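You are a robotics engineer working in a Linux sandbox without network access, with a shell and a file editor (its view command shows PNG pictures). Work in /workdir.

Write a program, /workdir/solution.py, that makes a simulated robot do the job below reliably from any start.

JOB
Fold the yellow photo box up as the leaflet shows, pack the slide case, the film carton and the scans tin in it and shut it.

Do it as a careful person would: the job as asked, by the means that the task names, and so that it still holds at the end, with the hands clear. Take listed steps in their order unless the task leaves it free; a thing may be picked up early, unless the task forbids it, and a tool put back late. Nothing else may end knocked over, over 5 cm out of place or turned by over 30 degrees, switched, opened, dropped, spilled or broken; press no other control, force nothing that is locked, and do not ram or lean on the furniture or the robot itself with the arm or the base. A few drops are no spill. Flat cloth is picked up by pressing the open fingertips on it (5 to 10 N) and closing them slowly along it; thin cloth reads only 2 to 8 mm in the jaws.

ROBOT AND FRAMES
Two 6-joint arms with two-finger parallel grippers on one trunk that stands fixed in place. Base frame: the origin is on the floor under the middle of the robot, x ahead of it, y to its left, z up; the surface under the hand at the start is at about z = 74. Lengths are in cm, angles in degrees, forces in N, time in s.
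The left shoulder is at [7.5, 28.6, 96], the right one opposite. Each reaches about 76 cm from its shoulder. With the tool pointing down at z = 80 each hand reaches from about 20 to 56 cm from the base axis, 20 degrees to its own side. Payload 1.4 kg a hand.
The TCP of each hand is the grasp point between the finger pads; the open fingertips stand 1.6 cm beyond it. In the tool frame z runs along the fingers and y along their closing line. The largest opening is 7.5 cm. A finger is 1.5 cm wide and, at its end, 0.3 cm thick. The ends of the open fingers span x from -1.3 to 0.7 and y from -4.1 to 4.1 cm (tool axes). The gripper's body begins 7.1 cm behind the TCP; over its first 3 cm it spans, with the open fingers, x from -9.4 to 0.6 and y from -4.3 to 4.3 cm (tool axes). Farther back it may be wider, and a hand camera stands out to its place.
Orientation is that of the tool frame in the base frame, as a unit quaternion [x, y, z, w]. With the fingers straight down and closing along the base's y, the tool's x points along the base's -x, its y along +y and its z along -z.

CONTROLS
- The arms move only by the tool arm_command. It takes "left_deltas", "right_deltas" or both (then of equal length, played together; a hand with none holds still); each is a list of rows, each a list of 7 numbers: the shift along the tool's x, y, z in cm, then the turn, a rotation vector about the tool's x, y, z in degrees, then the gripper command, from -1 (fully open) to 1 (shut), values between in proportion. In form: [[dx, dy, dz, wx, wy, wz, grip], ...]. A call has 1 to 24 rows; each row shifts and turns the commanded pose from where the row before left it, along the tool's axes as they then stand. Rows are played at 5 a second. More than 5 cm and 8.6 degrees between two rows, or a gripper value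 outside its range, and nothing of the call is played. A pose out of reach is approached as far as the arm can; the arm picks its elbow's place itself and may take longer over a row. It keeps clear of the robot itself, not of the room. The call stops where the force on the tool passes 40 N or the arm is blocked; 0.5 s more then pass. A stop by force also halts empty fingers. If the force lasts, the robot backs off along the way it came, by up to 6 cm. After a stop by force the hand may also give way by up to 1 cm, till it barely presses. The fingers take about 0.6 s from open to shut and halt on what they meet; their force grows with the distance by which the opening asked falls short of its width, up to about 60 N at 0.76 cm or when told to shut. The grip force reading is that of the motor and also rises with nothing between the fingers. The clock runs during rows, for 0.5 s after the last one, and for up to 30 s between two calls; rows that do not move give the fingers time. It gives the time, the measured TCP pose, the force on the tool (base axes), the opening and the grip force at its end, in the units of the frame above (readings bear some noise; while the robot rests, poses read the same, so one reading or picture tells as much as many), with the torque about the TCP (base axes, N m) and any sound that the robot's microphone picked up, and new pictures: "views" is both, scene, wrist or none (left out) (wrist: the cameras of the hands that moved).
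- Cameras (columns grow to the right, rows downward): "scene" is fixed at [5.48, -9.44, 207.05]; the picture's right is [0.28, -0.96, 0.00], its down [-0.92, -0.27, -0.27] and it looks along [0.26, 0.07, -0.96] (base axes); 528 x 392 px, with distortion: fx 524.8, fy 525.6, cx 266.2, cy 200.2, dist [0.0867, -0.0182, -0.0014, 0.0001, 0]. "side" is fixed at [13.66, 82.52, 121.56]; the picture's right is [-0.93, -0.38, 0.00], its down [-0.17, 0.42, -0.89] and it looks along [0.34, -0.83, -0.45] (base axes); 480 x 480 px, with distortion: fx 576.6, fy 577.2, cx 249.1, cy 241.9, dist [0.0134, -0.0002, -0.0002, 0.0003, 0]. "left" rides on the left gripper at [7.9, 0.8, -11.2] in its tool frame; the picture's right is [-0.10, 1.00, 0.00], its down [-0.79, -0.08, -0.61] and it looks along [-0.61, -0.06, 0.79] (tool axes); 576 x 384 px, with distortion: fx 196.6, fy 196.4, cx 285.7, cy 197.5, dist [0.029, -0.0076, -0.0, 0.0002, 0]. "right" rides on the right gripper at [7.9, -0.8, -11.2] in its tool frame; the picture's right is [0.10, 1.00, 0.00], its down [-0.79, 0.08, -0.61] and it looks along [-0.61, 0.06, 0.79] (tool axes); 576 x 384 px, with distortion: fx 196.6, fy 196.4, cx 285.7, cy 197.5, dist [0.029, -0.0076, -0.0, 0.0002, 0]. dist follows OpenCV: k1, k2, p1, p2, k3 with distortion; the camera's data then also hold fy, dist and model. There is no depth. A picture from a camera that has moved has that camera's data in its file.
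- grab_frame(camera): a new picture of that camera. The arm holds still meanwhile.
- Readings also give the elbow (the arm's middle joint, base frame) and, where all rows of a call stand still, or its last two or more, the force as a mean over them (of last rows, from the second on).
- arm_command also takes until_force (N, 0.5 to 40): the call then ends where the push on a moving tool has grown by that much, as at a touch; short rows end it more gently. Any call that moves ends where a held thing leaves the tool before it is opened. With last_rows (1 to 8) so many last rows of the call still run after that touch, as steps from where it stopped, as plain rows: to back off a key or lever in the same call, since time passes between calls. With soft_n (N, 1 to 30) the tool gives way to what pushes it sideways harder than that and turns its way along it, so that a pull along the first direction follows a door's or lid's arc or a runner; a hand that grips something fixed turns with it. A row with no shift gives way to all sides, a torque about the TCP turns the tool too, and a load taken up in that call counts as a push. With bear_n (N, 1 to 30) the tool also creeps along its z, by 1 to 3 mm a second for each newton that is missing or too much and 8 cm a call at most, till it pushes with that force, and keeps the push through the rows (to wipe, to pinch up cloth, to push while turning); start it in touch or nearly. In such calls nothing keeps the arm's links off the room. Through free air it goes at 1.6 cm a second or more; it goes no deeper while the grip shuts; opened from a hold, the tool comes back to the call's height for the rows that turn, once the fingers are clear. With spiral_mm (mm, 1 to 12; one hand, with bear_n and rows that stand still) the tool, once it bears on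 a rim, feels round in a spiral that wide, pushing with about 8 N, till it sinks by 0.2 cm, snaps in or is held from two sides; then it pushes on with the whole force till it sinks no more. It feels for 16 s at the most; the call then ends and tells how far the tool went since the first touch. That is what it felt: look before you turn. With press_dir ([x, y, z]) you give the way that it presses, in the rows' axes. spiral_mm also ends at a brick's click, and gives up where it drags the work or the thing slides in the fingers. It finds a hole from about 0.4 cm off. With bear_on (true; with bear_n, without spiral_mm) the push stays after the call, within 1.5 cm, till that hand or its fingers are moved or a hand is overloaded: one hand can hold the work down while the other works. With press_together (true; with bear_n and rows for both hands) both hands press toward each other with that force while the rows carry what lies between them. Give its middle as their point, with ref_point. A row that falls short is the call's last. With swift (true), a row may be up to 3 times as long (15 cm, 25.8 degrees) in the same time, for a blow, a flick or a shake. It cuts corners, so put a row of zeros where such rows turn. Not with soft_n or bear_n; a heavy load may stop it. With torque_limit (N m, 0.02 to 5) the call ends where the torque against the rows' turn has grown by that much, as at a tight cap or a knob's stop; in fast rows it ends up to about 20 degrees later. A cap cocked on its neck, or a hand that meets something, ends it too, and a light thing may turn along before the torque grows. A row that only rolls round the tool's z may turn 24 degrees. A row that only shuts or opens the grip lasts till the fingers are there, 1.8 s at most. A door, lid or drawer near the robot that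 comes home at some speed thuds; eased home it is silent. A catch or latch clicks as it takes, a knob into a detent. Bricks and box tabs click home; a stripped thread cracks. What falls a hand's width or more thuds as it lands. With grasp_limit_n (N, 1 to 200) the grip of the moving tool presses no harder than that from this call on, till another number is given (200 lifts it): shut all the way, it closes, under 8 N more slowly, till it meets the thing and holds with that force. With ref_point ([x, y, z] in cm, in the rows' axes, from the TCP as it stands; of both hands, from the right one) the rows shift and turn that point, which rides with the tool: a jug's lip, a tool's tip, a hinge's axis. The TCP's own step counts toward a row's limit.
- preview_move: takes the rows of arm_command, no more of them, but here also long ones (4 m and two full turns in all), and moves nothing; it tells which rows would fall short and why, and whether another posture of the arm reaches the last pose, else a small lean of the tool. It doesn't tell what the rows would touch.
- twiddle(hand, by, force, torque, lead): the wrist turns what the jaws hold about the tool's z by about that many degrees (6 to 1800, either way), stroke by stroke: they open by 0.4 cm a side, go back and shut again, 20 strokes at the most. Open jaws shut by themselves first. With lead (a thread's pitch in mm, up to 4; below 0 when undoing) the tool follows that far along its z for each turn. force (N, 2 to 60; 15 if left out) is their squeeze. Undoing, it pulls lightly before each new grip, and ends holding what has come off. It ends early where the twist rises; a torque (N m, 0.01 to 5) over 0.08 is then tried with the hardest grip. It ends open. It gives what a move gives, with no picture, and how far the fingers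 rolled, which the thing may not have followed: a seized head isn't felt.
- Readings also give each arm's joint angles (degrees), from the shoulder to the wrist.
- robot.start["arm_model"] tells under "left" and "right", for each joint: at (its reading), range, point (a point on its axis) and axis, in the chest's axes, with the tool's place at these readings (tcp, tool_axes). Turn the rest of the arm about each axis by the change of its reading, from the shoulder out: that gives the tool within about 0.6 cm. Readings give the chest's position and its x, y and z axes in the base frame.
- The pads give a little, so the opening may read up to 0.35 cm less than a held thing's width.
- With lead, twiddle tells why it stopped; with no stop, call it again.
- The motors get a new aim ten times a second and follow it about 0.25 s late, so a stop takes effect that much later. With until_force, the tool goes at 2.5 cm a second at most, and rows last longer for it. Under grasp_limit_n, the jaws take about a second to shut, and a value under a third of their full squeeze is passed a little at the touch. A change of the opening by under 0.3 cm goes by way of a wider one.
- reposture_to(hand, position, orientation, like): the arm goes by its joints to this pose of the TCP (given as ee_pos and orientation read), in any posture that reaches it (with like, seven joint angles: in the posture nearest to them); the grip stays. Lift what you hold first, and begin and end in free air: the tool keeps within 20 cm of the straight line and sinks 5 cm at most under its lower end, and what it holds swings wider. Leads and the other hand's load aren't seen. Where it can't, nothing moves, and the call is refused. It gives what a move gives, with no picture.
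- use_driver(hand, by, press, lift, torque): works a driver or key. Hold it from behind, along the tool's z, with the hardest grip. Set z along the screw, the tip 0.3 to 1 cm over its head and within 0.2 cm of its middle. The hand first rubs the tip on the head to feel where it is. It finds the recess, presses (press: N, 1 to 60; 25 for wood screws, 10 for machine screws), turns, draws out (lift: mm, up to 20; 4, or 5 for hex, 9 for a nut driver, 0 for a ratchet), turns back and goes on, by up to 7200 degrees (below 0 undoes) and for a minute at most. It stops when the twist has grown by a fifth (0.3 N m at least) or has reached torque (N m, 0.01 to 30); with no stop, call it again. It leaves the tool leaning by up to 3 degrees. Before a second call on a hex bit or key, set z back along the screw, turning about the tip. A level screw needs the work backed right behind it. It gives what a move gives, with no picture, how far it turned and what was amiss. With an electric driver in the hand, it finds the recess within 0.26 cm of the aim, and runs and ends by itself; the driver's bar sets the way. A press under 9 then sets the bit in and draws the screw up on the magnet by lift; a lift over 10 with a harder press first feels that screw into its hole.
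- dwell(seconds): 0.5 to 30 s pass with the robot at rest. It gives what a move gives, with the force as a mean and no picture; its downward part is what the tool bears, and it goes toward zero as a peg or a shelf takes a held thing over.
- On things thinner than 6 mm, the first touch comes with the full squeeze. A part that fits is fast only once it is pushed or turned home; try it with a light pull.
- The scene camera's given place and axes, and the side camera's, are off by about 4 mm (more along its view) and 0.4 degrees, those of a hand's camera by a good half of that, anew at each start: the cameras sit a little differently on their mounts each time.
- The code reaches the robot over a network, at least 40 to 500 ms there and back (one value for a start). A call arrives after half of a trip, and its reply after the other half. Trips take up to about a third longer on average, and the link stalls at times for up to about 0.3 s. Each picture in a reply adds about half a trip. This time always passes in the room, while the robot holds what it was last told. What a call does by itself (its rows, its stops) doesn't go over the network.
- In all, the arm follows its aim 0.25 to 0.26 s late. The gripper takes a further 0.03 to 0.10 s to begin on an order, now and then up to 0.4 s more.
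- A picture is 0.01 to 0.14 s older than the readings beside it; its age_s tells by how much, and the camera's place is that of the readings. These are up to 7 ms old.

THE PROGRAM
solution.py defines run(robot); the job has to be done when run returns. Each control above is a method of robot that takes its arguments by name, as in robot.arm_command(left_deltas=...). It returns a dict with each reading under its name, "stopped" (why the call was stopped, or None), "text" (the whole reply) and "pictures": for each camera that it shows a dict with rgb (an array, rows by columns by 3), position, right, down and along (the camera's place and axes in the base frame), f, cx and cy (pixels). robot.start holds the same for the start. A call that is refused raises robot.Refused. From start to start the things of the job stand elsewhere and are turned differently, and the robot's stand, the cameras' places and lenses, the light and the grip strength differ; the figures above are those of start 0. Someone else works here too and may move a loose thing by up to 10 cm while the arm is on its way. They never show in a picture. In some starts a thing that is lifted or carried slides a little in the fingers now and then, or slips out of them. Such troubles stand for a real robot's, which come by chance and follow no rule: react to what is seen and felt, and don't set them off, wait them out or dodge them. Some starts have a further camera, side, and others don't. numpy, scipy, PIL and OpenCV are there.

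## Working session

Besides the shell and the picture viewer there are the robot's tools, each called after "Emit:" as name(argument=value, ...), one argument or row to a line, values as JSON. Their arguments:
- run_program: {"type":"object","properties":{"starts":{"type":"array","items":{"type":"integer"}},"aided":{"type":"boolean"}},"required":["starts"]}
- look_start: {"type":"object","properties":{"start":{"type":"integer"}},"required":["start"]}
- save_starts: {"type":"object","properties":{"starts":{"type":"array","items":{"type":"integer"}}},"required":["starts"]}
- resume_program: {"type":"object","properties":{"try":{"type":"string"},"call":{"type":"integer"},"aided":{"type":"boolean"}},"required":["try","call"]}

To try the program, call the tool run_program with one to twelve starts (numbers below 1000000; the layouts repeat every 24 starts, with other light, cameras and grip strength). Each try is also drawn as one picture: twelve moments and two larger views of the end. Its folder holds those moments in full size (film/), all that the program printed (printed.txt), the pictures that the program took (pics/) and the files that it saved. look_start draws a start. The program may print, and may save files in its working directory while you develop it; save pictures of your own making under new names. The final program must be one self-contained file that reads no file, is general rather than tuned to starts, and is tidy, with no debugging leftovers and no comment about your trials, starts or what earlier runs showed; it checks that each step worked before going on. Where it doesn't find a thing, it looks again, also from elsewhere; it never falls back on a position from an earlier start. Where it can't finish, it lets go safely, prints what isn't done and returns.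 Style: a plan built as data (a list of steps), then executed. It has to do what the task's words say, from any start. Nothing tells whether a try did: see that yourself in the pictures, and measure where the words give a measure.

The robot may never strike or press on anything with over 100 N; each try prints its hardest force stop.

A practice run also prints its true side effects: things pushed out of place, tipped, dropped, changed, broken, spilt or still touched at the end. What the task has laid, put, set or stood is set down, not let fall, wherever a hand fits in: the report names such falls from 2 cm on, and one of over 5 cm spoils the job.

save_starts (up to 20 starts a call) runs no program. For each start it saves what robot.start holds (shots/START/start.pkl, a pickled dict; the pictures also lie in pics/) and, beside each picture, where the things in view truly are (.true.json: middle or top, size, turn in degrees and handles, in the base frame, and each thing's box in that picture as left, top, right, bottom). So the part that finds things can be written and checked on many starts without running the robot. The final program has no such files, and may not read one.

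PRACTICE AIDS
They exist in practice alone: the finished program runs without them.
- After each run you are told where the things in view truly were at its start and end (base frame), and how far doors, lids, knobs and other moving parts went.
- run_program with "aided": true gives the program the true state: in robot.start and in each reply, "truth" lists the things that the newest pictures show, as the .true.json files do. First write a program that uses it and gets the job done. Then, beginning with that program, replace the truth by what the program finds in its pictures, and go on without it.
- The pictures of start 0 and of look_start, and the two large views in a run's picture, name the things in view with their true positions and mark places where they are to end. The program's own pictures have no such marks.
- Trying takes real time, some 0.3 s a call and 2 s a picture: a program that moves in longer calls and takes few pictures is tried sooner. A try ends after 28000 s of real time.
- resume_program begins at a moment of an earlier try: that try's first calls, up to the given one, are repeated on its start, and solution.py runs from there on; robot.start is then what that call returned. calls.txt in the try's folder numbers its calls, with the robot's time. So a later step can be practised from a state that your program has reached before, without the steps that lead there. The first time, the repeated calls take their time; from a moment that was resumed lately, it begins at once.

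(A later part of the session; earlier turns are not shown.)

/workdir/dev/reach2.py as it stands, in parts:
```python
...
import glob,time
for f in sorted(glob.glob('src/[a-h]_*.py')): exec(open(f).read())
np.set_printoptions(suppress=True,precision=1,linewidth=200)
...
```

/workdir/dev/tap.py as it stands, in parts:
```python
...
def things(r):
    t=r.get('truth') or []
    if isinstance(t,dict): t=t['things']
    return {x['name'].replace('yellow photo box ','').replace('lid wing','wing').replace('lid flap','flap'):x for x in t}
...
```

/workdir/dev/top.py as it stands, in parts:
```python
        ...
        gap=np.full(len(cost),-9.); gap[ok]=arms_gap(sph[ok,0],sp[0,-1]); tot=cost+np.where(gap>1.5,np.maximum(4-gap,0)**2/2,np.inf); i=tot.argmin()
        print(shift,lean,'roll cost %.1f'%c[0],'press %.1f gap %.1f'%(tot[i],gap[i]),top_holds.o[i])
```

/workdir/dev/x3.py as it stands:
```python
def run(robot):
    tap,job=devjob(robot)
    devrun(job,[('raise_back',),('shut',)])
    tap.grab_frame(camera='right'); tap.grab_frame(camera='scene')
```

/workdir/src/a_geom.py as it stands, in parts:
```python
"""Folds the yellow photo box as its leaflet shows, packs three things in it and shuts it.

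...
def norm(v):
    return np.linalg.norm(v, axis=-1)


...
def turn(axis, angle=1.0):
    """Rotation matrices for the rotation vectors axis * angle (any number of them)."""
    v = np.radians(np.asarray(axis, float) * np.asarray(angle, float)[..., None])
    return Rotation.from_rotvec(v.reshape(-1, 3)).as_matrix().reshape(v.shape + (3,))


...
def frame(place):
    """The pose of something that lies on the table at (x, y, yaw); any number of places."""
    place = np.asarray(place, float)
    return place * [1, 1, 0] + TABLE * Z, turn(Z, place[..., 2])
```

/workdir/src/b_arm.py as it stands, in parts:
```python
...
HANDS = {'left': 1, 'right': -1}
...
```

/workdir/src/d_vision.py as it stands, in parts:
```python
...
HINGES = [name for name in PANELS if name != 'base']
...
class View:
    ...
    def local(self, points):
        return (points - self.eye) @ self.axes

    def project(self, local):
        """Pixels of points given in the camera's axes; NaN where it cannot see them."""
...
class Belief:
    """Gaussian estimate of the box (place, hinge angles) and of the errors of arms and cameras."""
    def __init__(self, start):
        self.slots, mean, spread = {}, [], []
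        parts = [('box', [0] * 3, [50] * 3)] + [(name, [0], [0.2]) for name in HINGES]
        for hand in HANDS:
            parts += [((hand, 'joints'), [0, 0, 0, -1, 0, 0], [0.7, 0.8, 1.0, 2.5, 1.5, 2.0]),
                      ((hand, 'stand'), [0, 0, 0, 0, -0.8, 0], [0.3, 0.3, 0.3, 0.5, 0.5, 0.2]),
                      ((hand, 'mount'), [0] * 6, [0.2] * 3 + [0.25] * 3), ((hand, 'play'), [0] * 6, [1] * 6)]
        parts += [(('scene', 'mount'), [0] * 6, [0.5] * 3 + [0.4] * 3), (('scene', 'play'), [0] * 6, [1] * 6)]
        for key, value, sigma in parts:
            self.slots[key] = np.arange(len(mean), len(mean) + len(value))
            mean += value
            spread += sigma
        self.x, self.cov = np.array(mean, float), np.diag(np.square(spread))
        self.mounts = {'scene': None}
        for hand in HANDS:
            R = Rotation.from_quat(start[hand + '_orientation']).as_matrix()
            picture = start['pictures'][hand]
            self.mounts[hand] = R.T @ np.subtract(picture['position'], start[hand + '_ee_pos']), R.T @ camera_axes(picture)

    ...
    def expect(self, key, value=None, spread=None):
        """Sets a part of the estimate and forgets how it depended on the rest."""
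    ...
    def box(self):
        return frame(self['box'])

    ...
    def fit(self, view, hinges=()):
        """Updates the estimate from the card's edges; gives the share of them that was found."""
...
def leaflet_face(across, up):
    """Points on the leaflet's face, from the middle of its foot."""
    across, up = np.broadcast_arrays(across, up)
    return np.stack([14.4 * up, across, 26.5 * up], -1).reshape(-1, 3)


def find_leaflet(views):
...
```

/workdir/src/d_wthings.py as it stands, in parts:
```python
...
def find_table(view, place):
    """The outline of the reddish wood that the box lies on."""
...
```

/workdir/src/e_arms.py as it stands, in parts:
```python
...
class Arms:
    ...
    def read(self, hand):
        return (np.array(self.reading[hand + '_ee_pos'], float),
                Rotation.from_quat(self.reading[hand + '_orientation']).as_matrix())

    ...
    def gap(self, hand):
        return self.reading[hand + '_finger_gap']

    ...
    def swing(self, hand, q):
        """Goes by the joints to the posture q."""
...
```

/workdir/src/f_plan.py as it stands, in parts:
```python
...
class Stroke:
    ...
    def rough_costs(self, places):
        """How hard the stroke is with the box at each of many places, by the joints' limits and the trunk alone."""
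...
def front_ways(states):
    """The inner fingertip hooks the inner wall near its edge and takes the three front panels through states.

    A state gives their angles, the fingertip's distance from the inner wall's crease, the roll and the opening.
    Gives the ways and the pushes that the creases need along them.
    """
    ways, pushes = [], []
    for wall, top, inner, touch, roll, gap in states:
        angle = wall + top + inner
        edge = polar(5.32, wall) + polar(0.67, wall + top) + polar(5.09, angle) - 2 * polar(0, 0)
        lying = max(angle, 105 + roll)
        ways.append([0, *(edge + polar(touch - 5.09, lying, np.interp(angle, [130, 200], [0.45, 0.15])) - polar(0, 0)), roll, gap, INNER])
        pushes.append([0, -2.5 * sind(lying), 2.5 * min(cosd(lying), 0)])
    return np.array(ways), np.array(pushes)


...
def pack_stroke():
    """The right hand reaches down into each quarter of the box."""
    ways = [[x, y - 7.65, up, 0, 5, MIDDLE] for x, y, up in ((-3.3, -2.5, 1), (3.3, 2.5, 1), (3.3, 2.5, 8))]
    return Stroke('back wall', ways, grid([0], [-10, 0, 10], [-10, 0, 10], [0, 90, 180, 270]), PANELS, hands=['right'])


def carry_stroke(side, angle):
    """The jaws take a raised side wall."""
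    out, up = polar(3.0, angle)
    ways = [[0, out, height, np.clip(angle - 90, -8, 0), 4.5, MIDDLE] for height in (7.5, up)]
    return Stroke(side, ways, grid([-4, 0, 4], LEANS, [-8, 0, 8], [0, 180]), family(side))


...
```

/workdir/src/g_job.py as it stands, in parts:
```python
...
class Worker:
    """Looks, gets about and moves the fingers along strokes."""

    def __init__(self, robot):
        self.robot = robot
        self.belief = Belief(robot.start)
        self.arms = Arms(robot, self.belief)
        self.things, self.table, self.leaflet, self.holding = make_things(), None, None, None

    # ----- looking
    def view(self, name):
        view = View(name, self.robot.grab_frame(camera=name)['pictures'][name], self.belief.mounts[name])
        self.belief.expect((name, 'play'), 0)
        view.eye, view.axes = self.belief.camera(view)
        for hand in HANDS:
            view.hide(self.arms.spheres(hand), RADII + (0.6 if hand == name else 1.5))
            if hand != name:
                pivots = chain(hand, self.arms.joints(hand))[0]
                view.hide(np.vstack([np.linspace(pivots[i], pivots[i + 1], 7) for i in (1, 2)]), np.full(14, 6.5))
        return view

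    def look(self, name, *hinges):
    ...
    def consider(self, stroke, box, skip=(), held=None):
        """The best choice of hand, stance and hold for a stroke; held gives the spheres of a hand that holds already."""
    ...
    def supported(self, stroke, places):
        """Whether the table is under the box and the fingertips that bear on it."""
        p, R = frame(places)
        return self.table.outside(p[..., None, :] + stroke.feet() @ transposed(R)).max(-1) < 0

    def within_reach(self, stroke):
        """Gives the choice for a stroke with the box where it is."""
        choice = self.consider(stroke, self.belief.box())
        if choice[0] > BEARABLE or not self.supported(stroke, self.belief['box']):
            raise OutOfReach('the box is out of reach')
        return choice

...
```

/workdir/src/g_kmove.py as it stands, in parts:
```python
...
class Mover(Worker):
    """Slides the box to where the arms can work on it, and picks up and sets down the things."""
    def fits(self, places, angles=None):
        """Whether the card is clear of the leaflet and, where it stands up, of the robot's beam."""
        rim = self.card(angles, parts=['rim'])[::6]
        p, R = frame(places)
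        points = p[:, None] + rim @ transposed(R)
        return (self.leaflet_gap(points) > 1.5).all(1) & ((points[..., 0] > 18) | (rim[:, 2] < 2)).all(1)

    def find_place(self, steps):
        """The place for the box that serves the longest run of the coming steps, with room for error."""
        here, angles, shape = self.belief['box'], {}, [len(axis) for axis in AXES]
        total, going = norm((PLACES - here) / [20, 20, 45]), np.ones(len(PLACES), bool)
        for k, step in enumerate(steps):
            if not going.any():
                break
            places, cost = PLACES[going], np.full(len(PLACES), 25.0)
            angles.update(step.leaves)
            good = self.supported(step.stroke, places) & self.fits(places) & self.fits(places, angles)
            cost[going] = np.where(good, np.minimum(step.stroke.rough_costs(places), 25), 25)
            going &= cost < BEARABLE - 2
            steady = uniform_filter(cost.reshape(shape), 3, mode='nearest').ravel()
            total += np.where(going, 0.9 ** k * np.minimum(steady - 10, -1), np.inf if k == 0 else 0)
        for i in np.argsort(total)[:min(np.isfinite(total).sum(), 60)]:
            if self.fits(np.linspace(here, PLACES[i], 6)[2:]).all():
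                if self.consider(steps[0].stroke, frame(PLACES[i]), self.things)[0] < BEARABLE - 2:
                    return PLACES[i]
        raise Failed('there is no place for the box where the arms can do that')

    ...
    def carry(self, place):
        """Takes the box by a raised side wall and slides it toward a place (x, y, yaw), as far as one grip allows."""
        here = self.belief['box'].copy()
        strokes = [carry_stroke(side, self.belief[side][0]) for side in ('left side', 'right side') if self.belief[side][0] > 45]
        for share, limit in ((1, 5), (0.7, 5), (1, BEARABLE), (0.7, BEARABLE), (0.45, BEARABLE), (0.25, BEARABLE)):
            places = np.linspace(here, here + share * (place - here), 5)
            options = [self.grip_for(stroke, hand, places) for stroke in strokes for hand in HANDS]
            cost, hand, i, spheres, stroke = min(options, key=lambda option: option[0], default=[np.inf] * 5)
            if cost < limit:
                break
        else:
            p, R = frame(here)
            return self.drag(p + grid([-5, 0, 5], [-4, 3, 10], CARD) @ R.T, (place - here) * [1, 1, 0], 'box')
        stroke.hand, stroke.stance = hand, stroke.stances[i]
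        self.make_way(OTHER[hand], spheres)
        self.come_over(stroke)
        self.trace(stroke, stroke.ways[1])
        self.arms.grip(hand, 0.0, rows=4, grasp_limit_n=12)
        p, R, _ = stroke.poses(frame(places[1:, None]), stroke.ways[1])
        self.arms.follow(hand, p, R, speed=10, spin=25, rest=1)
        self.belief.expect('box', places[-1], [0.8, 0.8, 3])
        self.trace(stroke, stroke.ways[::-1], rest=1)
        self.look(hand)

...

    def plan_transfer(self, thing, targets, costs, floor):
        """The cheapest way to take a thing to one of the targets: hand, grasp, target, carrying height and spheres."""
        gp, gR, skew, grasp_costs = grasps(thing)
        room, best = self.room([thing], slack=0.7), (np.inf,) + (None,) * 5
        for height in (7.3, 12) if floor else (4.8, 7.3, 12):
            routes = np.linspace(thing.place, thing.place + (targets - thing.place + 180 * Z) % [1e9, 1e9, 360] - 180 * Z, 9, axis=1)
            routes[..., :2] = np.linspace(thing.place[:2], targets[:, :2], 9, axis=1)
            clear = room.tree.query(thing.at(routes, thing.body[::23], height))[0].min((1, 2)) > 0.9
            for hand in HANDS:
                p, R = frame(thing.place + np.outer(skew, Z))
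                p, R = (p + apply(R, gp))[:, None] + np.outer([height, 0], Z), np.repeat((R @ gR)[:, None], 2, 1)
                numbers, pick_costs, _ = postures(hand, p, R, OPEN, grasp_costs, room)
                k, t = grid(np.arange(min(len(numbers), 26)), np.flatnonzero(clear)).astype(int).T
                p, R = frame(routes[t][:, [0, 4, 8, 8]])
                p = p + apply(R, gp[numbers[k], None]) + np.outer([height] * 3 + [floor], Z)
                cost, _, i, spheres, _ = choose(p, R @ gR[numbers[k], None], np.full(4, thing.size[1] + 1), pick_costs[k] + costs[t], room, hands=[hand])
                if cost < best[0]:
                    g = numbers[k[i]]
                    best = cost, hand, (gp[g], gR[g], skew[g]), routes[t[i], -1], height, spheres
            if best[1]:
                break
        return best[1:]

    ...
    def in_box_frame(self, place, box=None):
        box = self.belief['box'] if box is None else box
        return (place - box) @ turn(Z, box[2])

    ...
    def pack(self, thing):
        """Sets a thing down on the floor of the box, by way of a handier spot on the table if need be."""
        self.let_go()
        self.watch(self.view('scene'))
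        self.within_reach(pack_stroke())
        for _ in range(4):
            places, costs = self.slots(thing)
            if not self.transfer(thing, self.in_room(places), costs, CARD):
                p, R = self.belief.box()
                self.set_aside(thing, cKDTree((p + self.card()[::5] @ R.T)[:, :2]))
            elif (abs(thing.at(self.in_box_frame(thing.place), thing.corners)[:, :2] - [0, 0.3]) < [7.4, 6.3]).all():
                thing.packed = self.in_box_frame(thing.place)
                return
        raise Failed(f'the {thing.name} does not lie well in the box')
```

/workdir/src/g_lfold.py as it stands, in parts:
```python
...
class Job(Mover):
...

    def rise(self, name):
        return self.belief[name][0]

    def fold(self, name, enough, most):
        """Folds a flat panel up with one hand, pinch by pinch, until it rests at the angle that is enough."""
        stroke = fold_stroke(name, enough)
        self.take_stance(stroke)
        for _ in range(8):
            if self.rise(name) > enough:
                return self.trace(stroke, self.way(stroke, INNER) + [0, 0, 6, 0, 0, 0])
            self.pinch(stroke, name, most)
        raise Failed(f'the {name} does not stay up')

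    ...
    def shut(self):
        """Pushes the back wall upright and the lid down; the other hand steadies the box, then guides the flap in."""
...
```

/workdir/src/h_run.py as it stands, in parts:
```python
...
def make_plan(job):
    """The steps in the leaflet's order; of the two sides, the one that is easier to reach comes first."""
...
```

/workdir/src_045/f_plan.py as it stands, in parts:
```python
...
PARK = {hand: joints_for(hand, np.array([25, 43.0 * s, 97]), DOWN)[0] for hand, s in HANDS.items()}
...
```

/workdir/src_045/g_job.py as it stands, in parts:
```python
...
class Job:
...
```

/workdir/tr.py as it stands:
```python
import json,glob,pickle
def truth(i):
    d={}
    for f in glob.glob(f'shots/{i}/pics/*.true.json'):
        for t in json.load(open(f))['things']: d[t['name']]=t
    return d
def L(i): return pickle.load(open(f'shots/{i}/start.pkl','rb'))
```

```bash
cd /workdir
cat > dev/mock.py <<'E'
# kinematic mock of the whole job: mock.py START [v]
import sys,os,time,traceback
sys.path.insert(0,'.')
from tr import *
import glob as G
exec(''.join(open(f).read() for f in sorted(G.glob('src/[a-h]_*.py'))))
np.set_printoptions(suppress=True,precision=1,linewidth=200)
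i=int(sys.argv[1]); V=len(sys.argv)>2; st=L(i); TR=truth(i)
class Mock:
    Refused=RuntimeError
    def __init__(s): s.start=st; s.s={k:v for k,v in st.items()}; s.s['text']=''; s.s['stopped']=None; s.n=0; s.width=0
    def out(s): s.n+=1; return dict(s.s)
    def arm_command(s,left_deltas=None,right_deltas=None,**k):
        for h,rows in (('left',left_deltas),('right',right_deltas)):
            if not rows: continue
            assert len(rows)<=24
            p=np.array(s.s[h+'_ee_pos']);R=Rotation.from_quat(s.s[h+'_orientation']).as_matrix()
            for r in rows:
                assert norm(np.array(r[:3]))<=5 and norm(np.array(r[3:6]))<=8.6 and abs(r[6])<=1 and all(type(v)==float for v in r),r
                p=p+R@r[:3];R=R@turn(r[3:6])
            s.s[h+'_ee_pos']=list(p); s.s[h+'_orientation']=list(Rotation.from_matrix(R).as_quat())
            s.s[h+'_finger_gap']=max((1-r[6])*3.75,s.width)
        s.s['time_s']+=.7+.2*len(rows); s.s['heard']='click' if 1 else None
        return s.out()
    def reposture_to(s,hand,position,orientation):
        s.s[hand+'_ee_pos']=list(position); s.s[hand+'_orientation']=list(orientation); s.s['time_s']+=2.5; return s.out()
    def grab_frame(s,camera): return s.out()
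    def dwell(s,seconds): s.s['time_s']+=seconds; return s.out()
M=Mock(); W={}
def f1(v): return '['+' '.join(f'{x:.0f}' for x in v)+']'
def say(*a): print(*a,end='\n' if V else ' ',flush=True)
def survey(s):
    views=[s.view(n) for n in ('left','right','scene')]
    b=TR['yellow photo box']; s.belief.expect('box',[*b['centre'][:2],b['yaw']],[.1]*3)
    s.table,s.leaflet=find_table(views[2],s.belief['box']),find_leaflet(views)[0]
    for h in HANDS: s.arms.swing(h,PARK[h])
    for t in s.things:
        T=TR.get(t.name)
        W[t]=np.array([*T['centre'][:2],T['yaw']]) if T else np.array([30.,-30+9*s.things.index(t),0]); t.place=W[t]
    say(f'#{i} box',f1(s.belief['box']),*[f1(t.place) for t in s.things])
    Worker.view=lambda s,n:None
Worker.survey=survey
def look(s,n,*h):
    for k in h: s.belief.expect(k,s.belief[k][0]+(15 if s.belief[k][0]>60 and 'wall' not in k and 'ear' not in k else 12 if k=='inner wall' else 0))
    for k in HINGES:
        if 'side' in k and s.belief[k][0]>79: s.belief.expect(k,84)
        if 'wing' in k and s.belief[k][0]>88: s.belief.expect(k,92)
Worker.look=look
def watch(s,v):
    for t in s.things:
        if t.packed is None: t.place=W[t]
Worker.watch=watch
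def spot(s,h,t): W[t]=t.place; M.width=t.size[1]-.15 if M.width==0 and not getattr(t,'up',0) else 0; t.up=bool(M.width)
Mover.spot=spot
def decide(s,v,g):
    for k,a in g[0].items(): s.expect(k,a)
    return 0
Belief.decide=decide
def wrap(K,n,pre=None,post=None):
    f=getattr(K,n)
    def g(s,*a,**k):
        t=time.time()
        if pre: pre(s,*a)
        r=f(s,*a,**k)
        if post: post(s,r,time.time()-t,*a)
        return r
    setattr(K,n,g)
wrap(Mover,'find_place',post=lambda s,r,t,steps:say(f'<{steps[0].words}> place',f1(r),f'{t:.0f}s'))
wrap(Mover,'carry',post=lambda s,r,t,p:say('carry',f1(s.belief['box'])))
def dr(s,spots,way,what):
    say('DRAG',what if what=='box' else what.name[:5],f1(way))
    if what!='box': W[what]=W[what]+way
wrap(Mover,'drag',pre=dr)
wrap(Mover,'plan_transfer',post=lambda s,r,t,th,tg,c,fl:say('pack' if fl else 'aside',th.name[:5],r[0],r[2] is not None and f1(s.in_box_frame(r[2]) if fl else r[2]),r[3],f'{t:.0f}s'))
wrap(Worker,'recover',pre=lambda s:say('RECOVER',repr(sys.exc_info()[1])))
if V: wrap(Worker,'within_reach',post=lambda s,r,t,k:say('   cost %.1f'%r[0],r[1],f'{t:.1f}s'))
co=carry_out
def carry_out(job,steps):
    if V: say('==',steps[0].words,M.s['time_s'])
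    co(job,steps)
t0=time.time()
try: run(M); print(f'calls {M.n} sim {M.s["time_s"]:.0f} cpu {time.time()-t0:.0f}')
except Exception: print(''.join(traceback.format_exc().splitlines(True)[-9:]))
E
timeout 550 python3 dev/mock.py 21 v
```

```text
#21 box [36 9 19] [28 -32 -27] [49 -25 -38] [34 -20 90]
== fold the right side up 5.0
   cost 0.0 left 0.0s
  File "<string>", line 1684, in fold
  File "<string>", line 1368, in take_stance
  File "<string>", line 1373, in come_over
  File "<string>", line 759, in grip
  File "<string>", line 725, in send
  File "/workdir/dev/mock.py", line 23, in arm_command
    s.s['time_s']+=.7+.2*len(rows); s.s['heard']='click' if 1 else None
                         ~~~^^^^^^
TypeError: object of type 'NoneType' has no len()
```

```bash
cd /workdir && sed -i "s/.2\*len(rows); s.s\['heard'\]/.2*len(left_deltas or right_deltas); s.s['heard']/" dev/mock.py && timeout 550 python3 dev/mock.py 21 v
```

```text
#21 box [36 9 19] [28 -32 -27] [49 -25 -38] [34 -20 90]
== fold the right side up 5.0
   cost 0.0 left 0.0s
== fold the left side up 52.30000000000001
   cost 0.7 left 0.0s
== lift the edge of the inner wall 99.79999999999995
   cost 0.7 left 0.0s
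== turn the left back ear in 118.89999999999992
<turn the left back ear in> place [36 8 0] 6s
carry [36 8 0]
   cost 0.8 left 0.4s
== turn the right back ear in 156.29999999999993
   cost 1.4 left 1.0s
== turn the left front ear in 178.69999999999993
   cost 3.2 right 1.4s
== turn the right front ear in 204.49999999999994
   cost 2.9 right 0.5s
== fold the front wall up 229.39999999999995
   cost 1.0 right 0.5s
== roll the inner wall over the ears 256.4
   cost 0.1 right 0.1s
   cost 1.9 right 2.8s
   cost 2.2 left 1.2s
   cost 0.1 right 0.1s
== press the tabs into their slots 344.50000000000017
   cost 0.0 left 0.0s
== fold the left wing up 359.60000000000025
   cost 1.1 left 0.0s
== fold the right wing up 437.1000000000006
   cost 0.0 left 0.0s
== fold the flap up 513.0000000000009
   cost 0.6 left 0.0s
== fold the back wall up 544.1000000000009
   cost 2.6 left 0.0s
== pack the slide case 587.2000000000007
   cost 0.7 right 0.0s
pack slide right [-3 -1 90] 7.3 0s
== pack the film carton 619.200000000001
Stopped: the box is out of reach. Not done: pack the film carton; pack the scans tin; shut the lid
calls 315 sim 622 cpu 16
```

```bash
cd /workdir && python3 - <<'E'
import re
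def sub(f,a,b,n=1):
    s=open(f).read(); assert s.count(a)>=1,(f,a); open(f,'w').write(s.replace(a,b) if n==0 else s.replace(a,b,n))
sub('src/g_job.py','''    def within_reach(self, stroke):
        """Gives the choice for a stroke with the box where it is."""
        choice = self.consider(stroke, self.belief.box())''','''    def within_reach(self, stroke, skip=()):
        """Gives the choice for a stroke with the box where it is."""
        choice = self.consider(stroke, self.belief.box(), skip)''')
sub('src/g_kmove.py','self.within_reach(pack_stroke())','self.within_reach(pack_stroke(), self.things)')
sub('src/g_kmove.py','''        for height in (7.3, 12) if floor else (4.8, 7.3, 12):
            routes = np.linspace(thing.place, thing.place + (targets - thing.place + 180 * Z) % [1e9, 1e9, 360] - 180 * Z, 9, axis=1)
            routes[..., :2] = np.linspace(thing.place[:2], targets[:, :2], 9, axis=1)
''','''        targets = np.c_[targets[:, :2], thing.place[2] + (targets[:, 2] - thing.place[2] + 180) % 360 - 180]
        routes = np.linspace(thing.place, targets, 9, axis=1)
        for height in (7.3, 12) if floor else (4.8, 7.3, 12):
''')
sub('src/g_lfold.py','''    def rise(self, name):
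        return self.belief[name][0]

''','')
for f in ('src/g_lfold.py',): sub(f,'self.rise(','self.angle(',0)
sub('src/g_kmove.py',"carry_stroke(side, self.belief[side][0]) for side in ('left side', 'right side') if self.belief[side][0] > 45","carry_stroke(side, self.angle(side)) for side in ('left side', 'right side') if self.angle(side) > 45")
sub('src/g_job.py','''    # ----- looking
''','''    # ----- looking
    def angle(self, hinge):
        return self.belief[hinge][0]

''')
E
cat > dev/mockall.sh <<'E'
#!/bin/bash
mkdir -p /tmp/mock; echo ${@:-$(seq 0 23)} | tr ' ' '\n' | OMP_NUM_THREADS=1 OPENBLAS_NUM_THREADS=1 xargs -P2 -I{} sh -c 'timeout 280 python3 dev/mock.py {} > /tmp/mock/{}.txt 2>&1'
for i in ${@:-$(seq 0 23)}; do cat /tmp/mock/$i.txt | tr '\n' ' ' | sed 's/The box is folded, packed and shut./OK/; s/Not done.*lid//; s/ 0s / /g; s/fold the //g; s/turn the //g;s/ 7.3//g' | cut -c1-${W:-520}; echo; done
E
chmod +x dev/mockall.sh; dev/mockall.sh
```

```text
#0 box [34 6 -9] [34 -20 19] [58 -16 160] [49 -23 42] <left side up> place [40 20 5] 4s aside slide right [34 -28 -60] 4.8 carry [40 20 5] <right front ear in> place [37 18 -10] 4s carry [37 18 -10] <back wall up> place [32 2 -10] 2s carry [32 2 -10] pack slide right [-3 -1 90] pack film  right [3 -2 180] pack scans right [4 3 210] 1s <shut the lid> place [36 2 -10] 2s carry [36 2 -10] OK calls 406 sim 826 cpu 21 

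#1 box [43 8 -19] [56 -15 57] [42 -26 -18] [33 -29 31] RECOVER Failed('there is no place for the box where the arms can do that') RECOVER Failed('there is no place for the box where the arms can do that') RECOVER Failed('there is no place for the box where the arms can do that') Stopped: the box is out of reach.  calls 5 sim 5 cpu 5 

#2 box [40 16 10] [30 -12 111] [43 -9 8] [24 -2 -4] RECOVER Failed('there is no place for the box where the arms can do that') RECOVER Failed('there is no place for the box where the arms can do that') RECOVER Failed('there is no place for the box where the arms can do that') Stopped: the box is out of reach.  calls 5 sim 5 cpu 5 

#3 box [40 -0 -16] [57 -27 80] [67 -15 178] [41 -25 67] <left side up> place [43 28 25] 3s aside scans right [48 -34 0] 4.8 carry [43 28 25] <left front ear in> place [38 -12 -25] 15s carry [38 -12 -25] <left wing up> place [54 -18 35] 2s aside slide right [34 -30 180] 4.8 1s aside film  right [58 -36 240] 4.8 aside scans None False None DRAG scans [-6 7 0] aside scans left [34 32 0] carry [54 -18 35] <back wall up> place [37 2 -10] 2s aside scans left [34 48 -90] 4.8 carry [37 2 -10] pack slide right [-3 -1 270] p

#4 box [46 7 -10] [43 -26 -178] [69 -17 145] [49 -16 83] RECOVER Failed('there is no place for the box where the arms can do that') RECOVER Failed('there is no place for the box where the arms can do that') RECOVER Failed('there is no place for the box where the arms can do that') Stopped: the box is out of reach.  calls 5 sim 5 cpu 5 

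#5 box [41 11 -24] [32 -14 19] [49 -25 8] [39 -34 122] RECOVER Failed('there is no place for the box where the arms can do that') RECOVER Failed('there is no place for the box where the arms can do that') RECOVER Failed('there is no place for the box where the arms can do that') Stopped: the box is out of reach.  calls 5 sim 5 cpu 4 

#6 box [30 -4 17] [34 -28 -27] [47 -25 -62] [21 -28 -25] <right side up> place [36 28 -5] 2s aside slide right [46 -36 0] 4.8 DRAG box [6 32 -0] carry [36 28 17] DRAG box [0 0 -0] carry [36 28 17] DRAG box [0 0 -0] carry [36 28 17] DRAG box [0 0 -0] carry [36 28 17] <right front ear in> place [34 18 0] 4s carry [34 18 0] <left wing up> place [36 8 0] 2s carry [36 8 0] pack slide right [-3 -1 90] pack film  right [3 -2 0] pack scans right [3 3 -90] OK calls 416 sim 838 cpu 17 

#7 box [45 19 -4] [48 -8 -73] [59 0 -28] [34 -7 25] <right side up> place [38 18 0] 6s aside film  left [38 -22 -60] 4.8 DRAG box [-6 -1 0] carry [38 18 -4] RECOVER Failed('there is no place for the box where the arms can do that') RECOVER Failed('there is no place for the box where the arms can do that') RECOVER Failed('there is no place for the box where the arms can do that') Stopped: the box is out of reach.  calls 111 sim 210 cpu 79 

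#8 box [47 21 12] [72 -15 -121] [62 -10 -130] [40 -5 -42] <left side up> place [46 28 45] 2s carry [46 28 45] <left back ear in> place [42 20 0] 6s carry [42 20 0] <left front ear in> place [43 4 -10] 5s aside scans right [40 -30 -180] 4.8 carry [43 4 -10] <left wing up> place [42 18 -15] 2s carry [42 18 -15] <back wall up> place [43 2 -15] 2s carry [43 2 -15] pack slide None False None aside slide None False None 1s DRAG slide [-9 -1 0] aside slide right [50 -24 -210] 4.8 1s pack slide right [-3 -1 -90] 1s pack fi

#9 box [43 6 -11] [34 -19 -135] [52 -32 178] [43 -30 93] <right back ear in> place [36 10 -15] 6s carry [36 10 -15] <left front ear in> place [42 24 5] 10s carry [42 24 5] <right front ear in> place [37 20 -5] 6s carry [37 20 -5] <back wall up> place [32 4 -5] 3s carry [32 4 -5] pack slide right [-3 -1 -90] 1s pack film  right [3 -2 180] 1s pack scans right [4 3 180] 1s OK calls 399 sim 818 cpu 37 

#10 box [27 9 25] [45 -21 179] [44 -12 99] [22 -16 -161] <left side up> place [36 16 10] 4s carry [36 16 10] <left wing up> place [32 16 -5] 3s carry [32 16 -5] <back wall up> place [32 4 -5] 3s carry [32 4 -5] pack slide right [-3 -1 270] 1s pack film  right [3 -2 0] 2s pack scans right [4 3 -30] 1s OK calls 389 sim 788 cpu 23 

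#11 box [48 17 -1] [68 -18 107] [34 -28 -120] [49 -24 -55] <right side up> place [43 28 30] 3s DRAG box [-5 11 0] carry [43 28 -1] DRAG box [0 0 0] carry [43 28 -1] DRAG box [0 0 0] carry [43 28 -1] DRAG box [0 0 0] carry [43 28 -1] <left side up> place [43 28 30] 3s carry [43 28 30] RECOVER Failed('there is no place for the box where the arms can do that') RECOVER Failed('there is no place for the box where the arms can do that') RECOVER Failed('there is no place for the box where the arms can do that') Stopped: t

#12 box [41 12 -12] [28 -18 83] [46 -23 -20] [54 -10 -138] <left front ear in> place [36 8 0] 9s aside slide right [36 -28 0] 4.8 1s carry [36 8 0] pack slide right [-3 -1 90] pack film  right [3 -2 0] 1s pack scans right [4 3 -30] 2s OK calls 389 sim 794 cpu 31 

#13 box [36 14 22] [28 -26 32] [30 -12 -66] [44 -15 -135] RECOVER Failed('there is no place for the box where the arms can do that') RECOVER Failed('there is no place for the box where the arms can do that') RECOVER Failed('there is no place for the box where the arms can do that') Stopped: the box is out of reach.  calls 5 sim 5 cpu 6 

#14 box [35 21 19] [37 -10 15] [28 -6 -72] [30 -22 98] <left back ear in> place [37 14 -15] 9s aside slide right [38 -28 0] 4.8 1s aside film  right [46 -20 -120] 4.8 1s carry [37 14 -15] <left front ear in> place [37 10 0] 23s carry [37 10 0] pack slide right [-3 1 90] 1s pack film  right [3 -2 -180] 1s pack scans left [4 3 90] 2s OK calls 413 sim 831 cpu 55 

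#15 box [48 2 12] [53 -30 19] [64 -16 60] [40 -25 152] RECOVER Failed('there is no place for the box where the arms can do that') RECOVER Failed('there is no place for the box where the arms can do that') RECOVER Failed('there is no place for the box where the arms can do that') Stopped: the box is out of reach.  calls 5 sim 5 cpu 7 

#16 box [39 22 17] [54 -17 -8] [54 -1 60] [35 -4 85] <left wing up> place [32 4 -5] 3s aside scans right [36 -26 0] 4.8 1s carry [32 4 -5] pack slide right [3 1 90] 1s pack film  right [-3 3 90] 1s pack scans right [-3 -3 180] OK calls 383 sim 780 cpu 15 

#17 box [33 4 -7] [33 -21 145] [45 -25 -173] [29 -31 -120] <left side up> place [37 18 0] 6s aside slide right [40 -34 90] 4.8 1s carry [37 18 0] <left front ear in> place [38 18 5] 16s carry [38 18 5] <back wall up> place [32 2 -10] 2s carry [32 2 -10] pack slide right [-3 -1 90] 1s pack film  right [3 -2 -180] 1s pack scans right [4 3 30] 1s <shut the lid> place [36 2 -10] 2s carry [36 2 -10] OK calls 410 sim 830 cpu 37 

#18 box [40 18 36] [44 -16 167] [57 0 -1] [54 -15 2] <left back ear in> place [37 18 -10] 10s aside film  right [36 -26 0] 4.8 1s carry [37 18 -10] RECOVER Failed('there is no place for the box where the arms can do that') RECOVER Failed('there is no place for the box where the arms can do that') RECOVER Failed('there is no place for the box where the arms can do that') Stopped: the box is out of reach.  calls 115 sim 217 cpu 91 

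#19 box [32 26 -20] [46 -15 17] [29 -5 -76] [54 -4 -31] <left side up> place [37 14 5] 6s aside film  right [34 -26 -240] 4.8 1s carry [37 14 5] <pack the slide case> place [32 2 -15] 4s carry [32 2 -15] pack slide right [-3 -1 90] 1s pack film  right [3 -2 -180] 1s pack scans right [4 3 0] 3s <shut the lid> place [36 2 -10] 3s carry [36 2 -10] OK calls 402 sim 813 cpu 32 

#20 box [28 12 0] [32 -24 -46] [48 2 19] [52 -17 168] <left side up> place [37 14 5] 6s aside film  right [42 -24 90] 4.8 1s carry [37 14 5] <pack the slide case> place [32 2 -15] 3s carry [32 2 -15] pack slide right [-3 -1 90] 1s pack film  right [3 -2 180] 1s pack scans right [4 3 210] 1s <shut the lid> place [36 2 -10] 3s carry [36 2 -10] OK calls 402 sim 817 cpu 31 

#21 box [36 9 19] [28 -32 -27] [49 -25 -38] [34 -20 90] <left back ear in> place [36 8 0] 8s carry [36 8 0] pack slide right [-3 -1 90] pack film  right [3 -2 0] 1s pack scans left [4 3 60] 2s OK calls 375 sim cpu 28 

#22 box [26 21 33] [50 24 -63] [58 -2 86] [36 -7 84] <left side up> place [36 12 40] 2s aside scans right [48 -20 0] 4.8 carry [36 12 40] <left back ear in> place [36 -2 5] 16s aside slide left [58 20 -120] 4.8 aside scans right [56 -14 -30] 4.8 carry [36 -2 5] <roll the inner wall over the ears> place [36 -6 -45] 5s aside slide left [24 36 -30] 4.8 aside film  right [48 -22 0] 4.8 carry [36 -6 -45] <right wing up> place [36 -2 10] 2s carry [36 -2 10] <back wall up> place [36 -4 -20] 3s carry [36 -4 -20] pack slide

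#23 box [32 -1 14] [57 -19 -174] [47 -29 121] [26 -26 128] <left side up> place [37 20 5] 5s carry [37 20 5] <back wall up> place [32 2 -10] 2s carry [32 2 -10] pack slide right [-3 -1 -90] pack film  right [3 -2 180] 1s pack scans right [4 3 150] 2s <shut the lid> place [36 2 -10] 3s carry [36 2 -10] OK calls 387 sim 791 cpu 22 
```

```bash
cd /workdir && cat > dev/why.py <<'E'
import sys
src=open('dev/mock.py').read().split("t0=time.time()")[0]
for n in sys.argv[1:]:
    g={}; sys.argv=['x',n]; exec(src,g); globals().update(g)
    job=Job(M); job.survey(); L_=[t for k,t in TR.items() if 'leaflet' in k]
    print('leaflet',job.leaflet,[(t['centre'],t['yaw']) for t in L_])
    plan=make_plan(job); here=job.belief['box']
    for s in plan[:2]:
        k=s.stroke; rc=k.rough_costs(PLACES); sup=job.supported(k,PLACES); fit=job.fits(PLACES); fit2=job.fits(PLACES,s.leaves)
        print('  ',s.words,'here cost %.1f'%job.consider(k,job.belief.box(),job.things)[0],job.supported(k,here),job.fits(here[None]),'n',(rc<7).sum(),sup.sum(),fit.sum(),fit2.sum(),((rc<7)&sup&fit&fit2).sum())
E
python3 dev/why.py 1 2 4 5 13 15 7 11 18
```

```text
#1 box [43 8 -19] [56 -15 57] [42 -26 -18] [33 -29 31] leaflet [ 33.3  16.  -19.6] []
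   fold the right side up here cost inf True [False] n 8951 6326 0 17 0
   fold the left side up here cost inf True [False] n 7319 4752 0 0 0
#2 box [40 16 10] [30 -12 111] [43 -9 8] [24 -2 -4] leaflet [30.   3.  27.6] []
   fold the right side up here cost inf True [False] n 8951 8361 0 27 0
   fold the left side up here cost inf True [False] n 7319 6901 0 0 0
#4 box [46 7 -10] [43 -26 -178] [69 -17 145] [49 -16 83] leaflet [ 35.3  13.7 -11.6] []
   fold the right side up here cost inf True [False] n 8951 4490 0 33 0
   fold the left side up here cost inf False [False] n 7319 2837 0 0 0
#5 box [41 11 -24] [32 -14 19] [49 -25 8] [39 -34 122] leaflet [ 33.   15.  -18.7] []
   fold the right side up here cost inf True [False] n 8951 8450 0 8 0
   fold the left side up here cost inf True [False] n 7319 6850 0 0 0
#13 box [36 14 22] [28 -26 32] [30 -12 -66] [44 -15 -135] leaflet [36.  -4.  57.8] [([62.3, 10.9, 87.3], -84.0)]
   fold the right side up here cost inf True [False] n 8951 8205 23 33 0
   fold the left side up here cost inf True [False] n 7319 7294 23 0 0
#15 box [48 2 12] [53 -30 19] [64 -16 60] [40 -25 152] leaflet [32.7  9.   7.1] []
   fold the right side up here cost inf True [False] n 8951 4750 0 26 0
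   fold the left side up here cost inf True [False] n 7319 3150 0 0 0
#7 box [45 19 -4] [48 -8 -73] [59 0 -28] [34 -7 25] leaflet [65.3 31.7  7.1] []
   fold the right side up here cost inf True [ True] n 8951 9000 8933 9145 6039
   fold the left side up here cost inf True [ True] n 7319 7400 8933 6333 4156
#11 box [48 17 -1] [68 -18 107] [34 -28 -120] [49 -24 -55] leaflet [68.  12.7  1.8] []
   fold the right side up here cost inf True [ True] n 8951 6741 8795 9117 3665
   fold the left side up here cost inf True [ True] n 7319 5130 8795 6195 2078
#18 box [40 18 36] [44 -16 167] [57 0 -1] [54 -15 2] leaflet [66.7 17.7 -8.9] []
   fold the right side up here cost 0.0 True [ True] n 8951 8350 7966 8507 4724
   fold the left side up here cost 0.2 True [ True] n 7319 6699 7966 5366 2946
```

```bash
cd /workdir && python3 - <<'E'
from tr import *
import numpy as np, cv2
rows=[]
for i in (1,2,4,13):
    p=L(i)['pictures']; rows.append(np.hstack([cv2.resize(p[n]['rgb'],(400,280),interpolation=cv2.INTER_AREA) for n in ('scene','left','right')]))
cv2.imwrite('v/a.png',np.vstack(rows)[...,::-1])
for i in range(24):
    T=truth(i); print(i,[(t['centre'],t['yaw'],t['size']) for k,t in T.items() if 'leaflet' in k], end='; ')
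print(sorted(set(k for i in range(24) for k in truth(i))))
E
```

```text
0 []; 1 []; 2 []; 3 []; 4 []; 5 []; 6 []; 7 []; 8 []; 9 []; 10 []; 11 []; 12 []; 13 [([62.3, 10.9, 87.3], -84.0, [42.0, 19.3, 26.5])]; 14 []; 15 []; 16 []; 17 []; 18 []; 19 []; 20 []; 21 []; 22 []; 23 []; ['film carton', 'leaflet', 'scans tin', 'slide case', 'yellow photo box', 'yellow photo box back wall', 'yellow photo box front wall', 'yellow photo box inner wall', 'yellow photo box inside', 'yellow photo box left back ear', 'yellow photo box left front ear', 'yellow photo box left lid wing', 'yellow photo box left side', 'yellow photo box lid', 'yellow photo box lid flap', 'yellow photo box right back ear', 'yellow photo box right front ear', 'yellow photo box right lid wing', 'yellow photo box right side', 'yellow photo box wall top']
```

View /workdir/v/a.png

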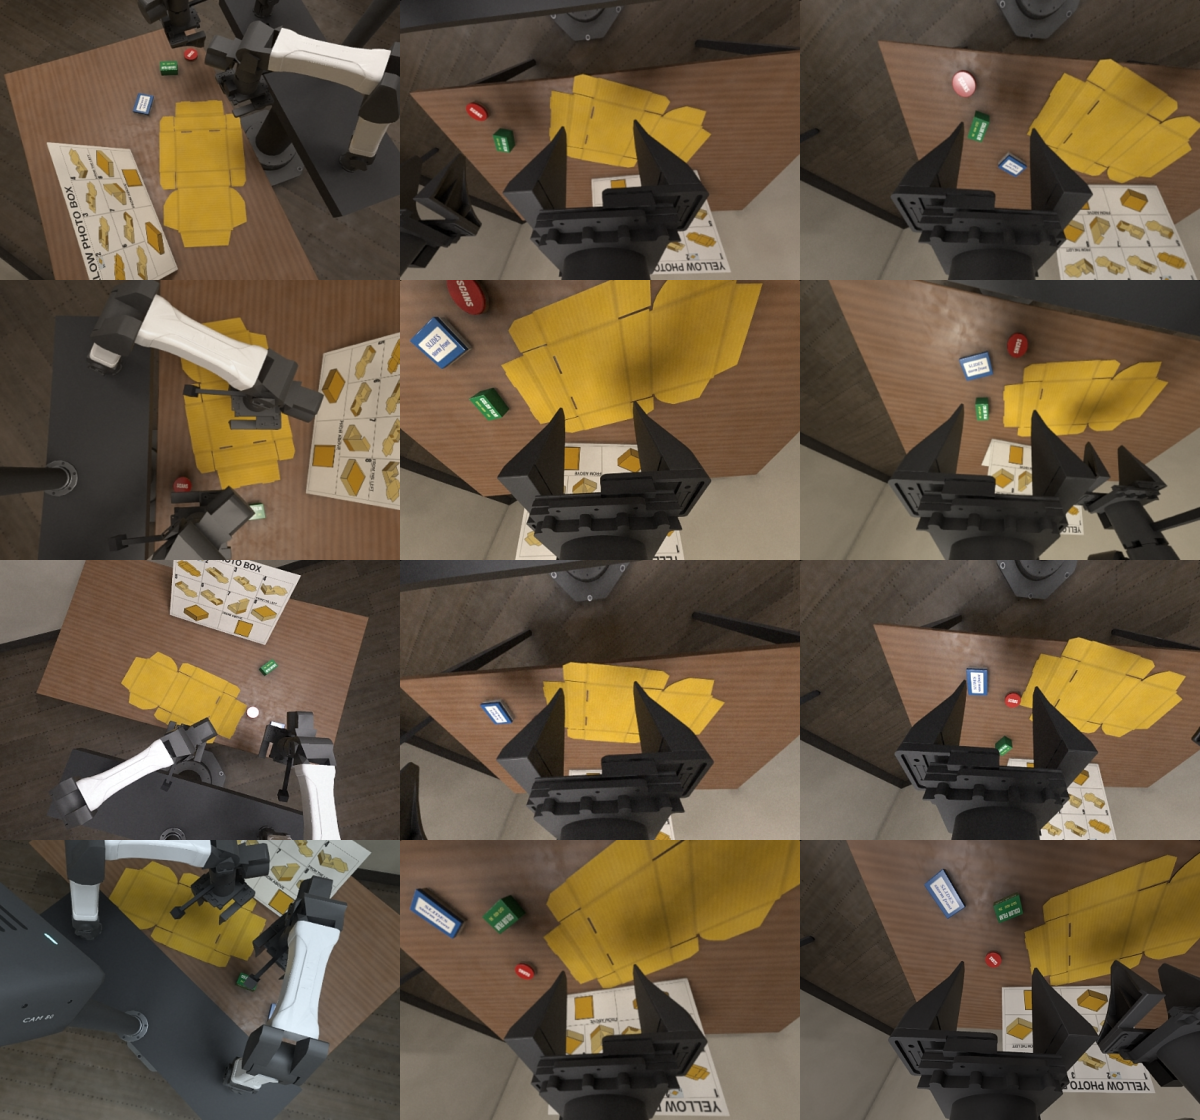

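```bash
cd /workdir && cat > dev/ed.py <<'E'
def sub(f,a,b,n=1):
    import glob
    f=glob.glob('src/'+f+'*')[0] if '/' not in f else f
    s=open(f).read(); assert s.count(a)>=1,(f,a[:60]); open(f,'w').write(s.replace(a,b) if n==0 else s.replace(a,b,n))
E
python3 - <<'E'
import sys; sys.path.insert(0,'dev')
from ed import sub
sub('d_vis','''        green = view.rgb[..., 1]
        if (view.yellow > 0.9).sum() > 500:
            bright = (green / np.percentile(green[view.yellow > 0.9], 60) - 0.85) / 0.12
            looks.append((view, np.clip(bright, -1, 1) * view.clear))
''','''        if (view.yellow > 0.9).sum() > 500:
            white = (view.rgb[..., 2] / np.percentile(view.rgb[view.yellow > 0.9, 1], 60) - 0.72) / 0.12
            looks.append((view, np.clip(white, -1, 1) * view.clear * (1 - view.yellow)))
''')
E
cat > dev/leaf.py <<'E'
import sys
src=open('dev/mock.py').read().split("t0=time.time()")[0]
ims=[]
for n in range(24):
    g={}; sys.argv=['x',str(n)]; exec(src,g); globals().update(g)
    job=Job(M); views=[job.view(k) for k in ('left','right','scene')]; pl,sc=find_leaflet(views); p2,s2=find_leaflet(views[2:]); print(n,pl,'%.2f'%sc,p2-pl,'%.2f'%s2,end=' | ')
    v=views[2]; im=v.rgb.astype(np.uint8).copy(); p,R=frame(pl)
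    px=v.project(v.local(p+leaflet_face(np.array([-21,21,21,-21]),np.array([0,0,1,1]))@R.T)); cv2.polylines(im,[np.nan_to_num(px).astype(np.int32)],True,(255,0,255),2)
    cv2.putText(im,str(n),(5,30),0,1,(0,255,0),2); ims.append(cv2.resize(im,(240,180),interpolation=cv2.INTER_AREA))
cv2.imwrite('v/a.png',np.vstack([np.hstack(ims[i:i+6]) for i in range(0,24,6)])[...,::-1])
E
python3 dev/leaf.py
```

```text
0 [61.  10.  -4.4] 1.03 [ 0.3  0.  -0. ] 0.78 | 1 [65.7 19.   2.7] 0.90 [-0.3  0.3  0. ] 0.68 | 2 [ 60.   10.7 -10.7] 0.60 [1.  5.7 0. ] 0.49 | 3 [66.7 17.7  9.8] 0.89 [-0.7  0.7 -2.7] 0.64 | 4 [80.3  7.7 -2.7] 0.77 [ 0.  -0.7 -0. ] 0.69 | 5 [84.3 53.7 18.7] 0.59 [-14.7 -54.7 -15.1] 0.48 | 6 [53.   5.   1.8] 1.16 [0.3 0.7 0. ] 0.55 | 7 [65.3 31.3  6.2] 1.14 [-1.  -1.   0.9] 0.74 | 8 [72.3 24.3 -1.8] 0.93 [0.  0.7 0. ] 0.72 | 9 [ 73.3  50.3 -51.6] 0.77 [-11.7 -28.3  47.1] 0.67 | 10 [87.  48.7  2.7] 0.75 [  0.3 -69.7  39.1] 0.42 | 11 [68.  12.   2.7] 0.93 [-0.3 -0.7 -1.8] 0.75 | 12 [62.7 11.3  2.7] 0.99 [0. 0. 0.] 0.73 | 13 [ 71.   52.3 -34.7] 0.47 [  6.7 -57.7  93.3] 0.21 | 14 [59.3 14.3 -3.6] 0.87 [0. 0. 0.] 0.61 | 15 [76.3  8.  -8.9] 0.93 [0. 0. 0.] 0.80 | 16 [63.   8.3  8. ] 0.91 [-0.7 -0.3  0. ] 0.59 | 17 [ 68.7  40.3 -44.4] 0.95 [ -8.  -28.3  42.7] 0.48 | 18 [66.3 17.3 -8. ] 0.82 [0. 0. 0.] 0.61 | 19 [57.7 31.3 16. ] 0.81 [-0.3 -1.  -0.9] 0.56 | 20 [57.3 18.   0.9] 1.05 [ 0.3 -1.   0.9] 0.54 | 21 [56.7 18.  -0.9] 1.09 [ 0.  -2.  -4.4] 0.50 | 22 [31.7 44.  43.6] 0.84 [0. 0. 0.] 0.61 | 23 [87.7 54.3  2.7] 0.81 [-25.  -44.7  -4.4] 0.51 | 
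```

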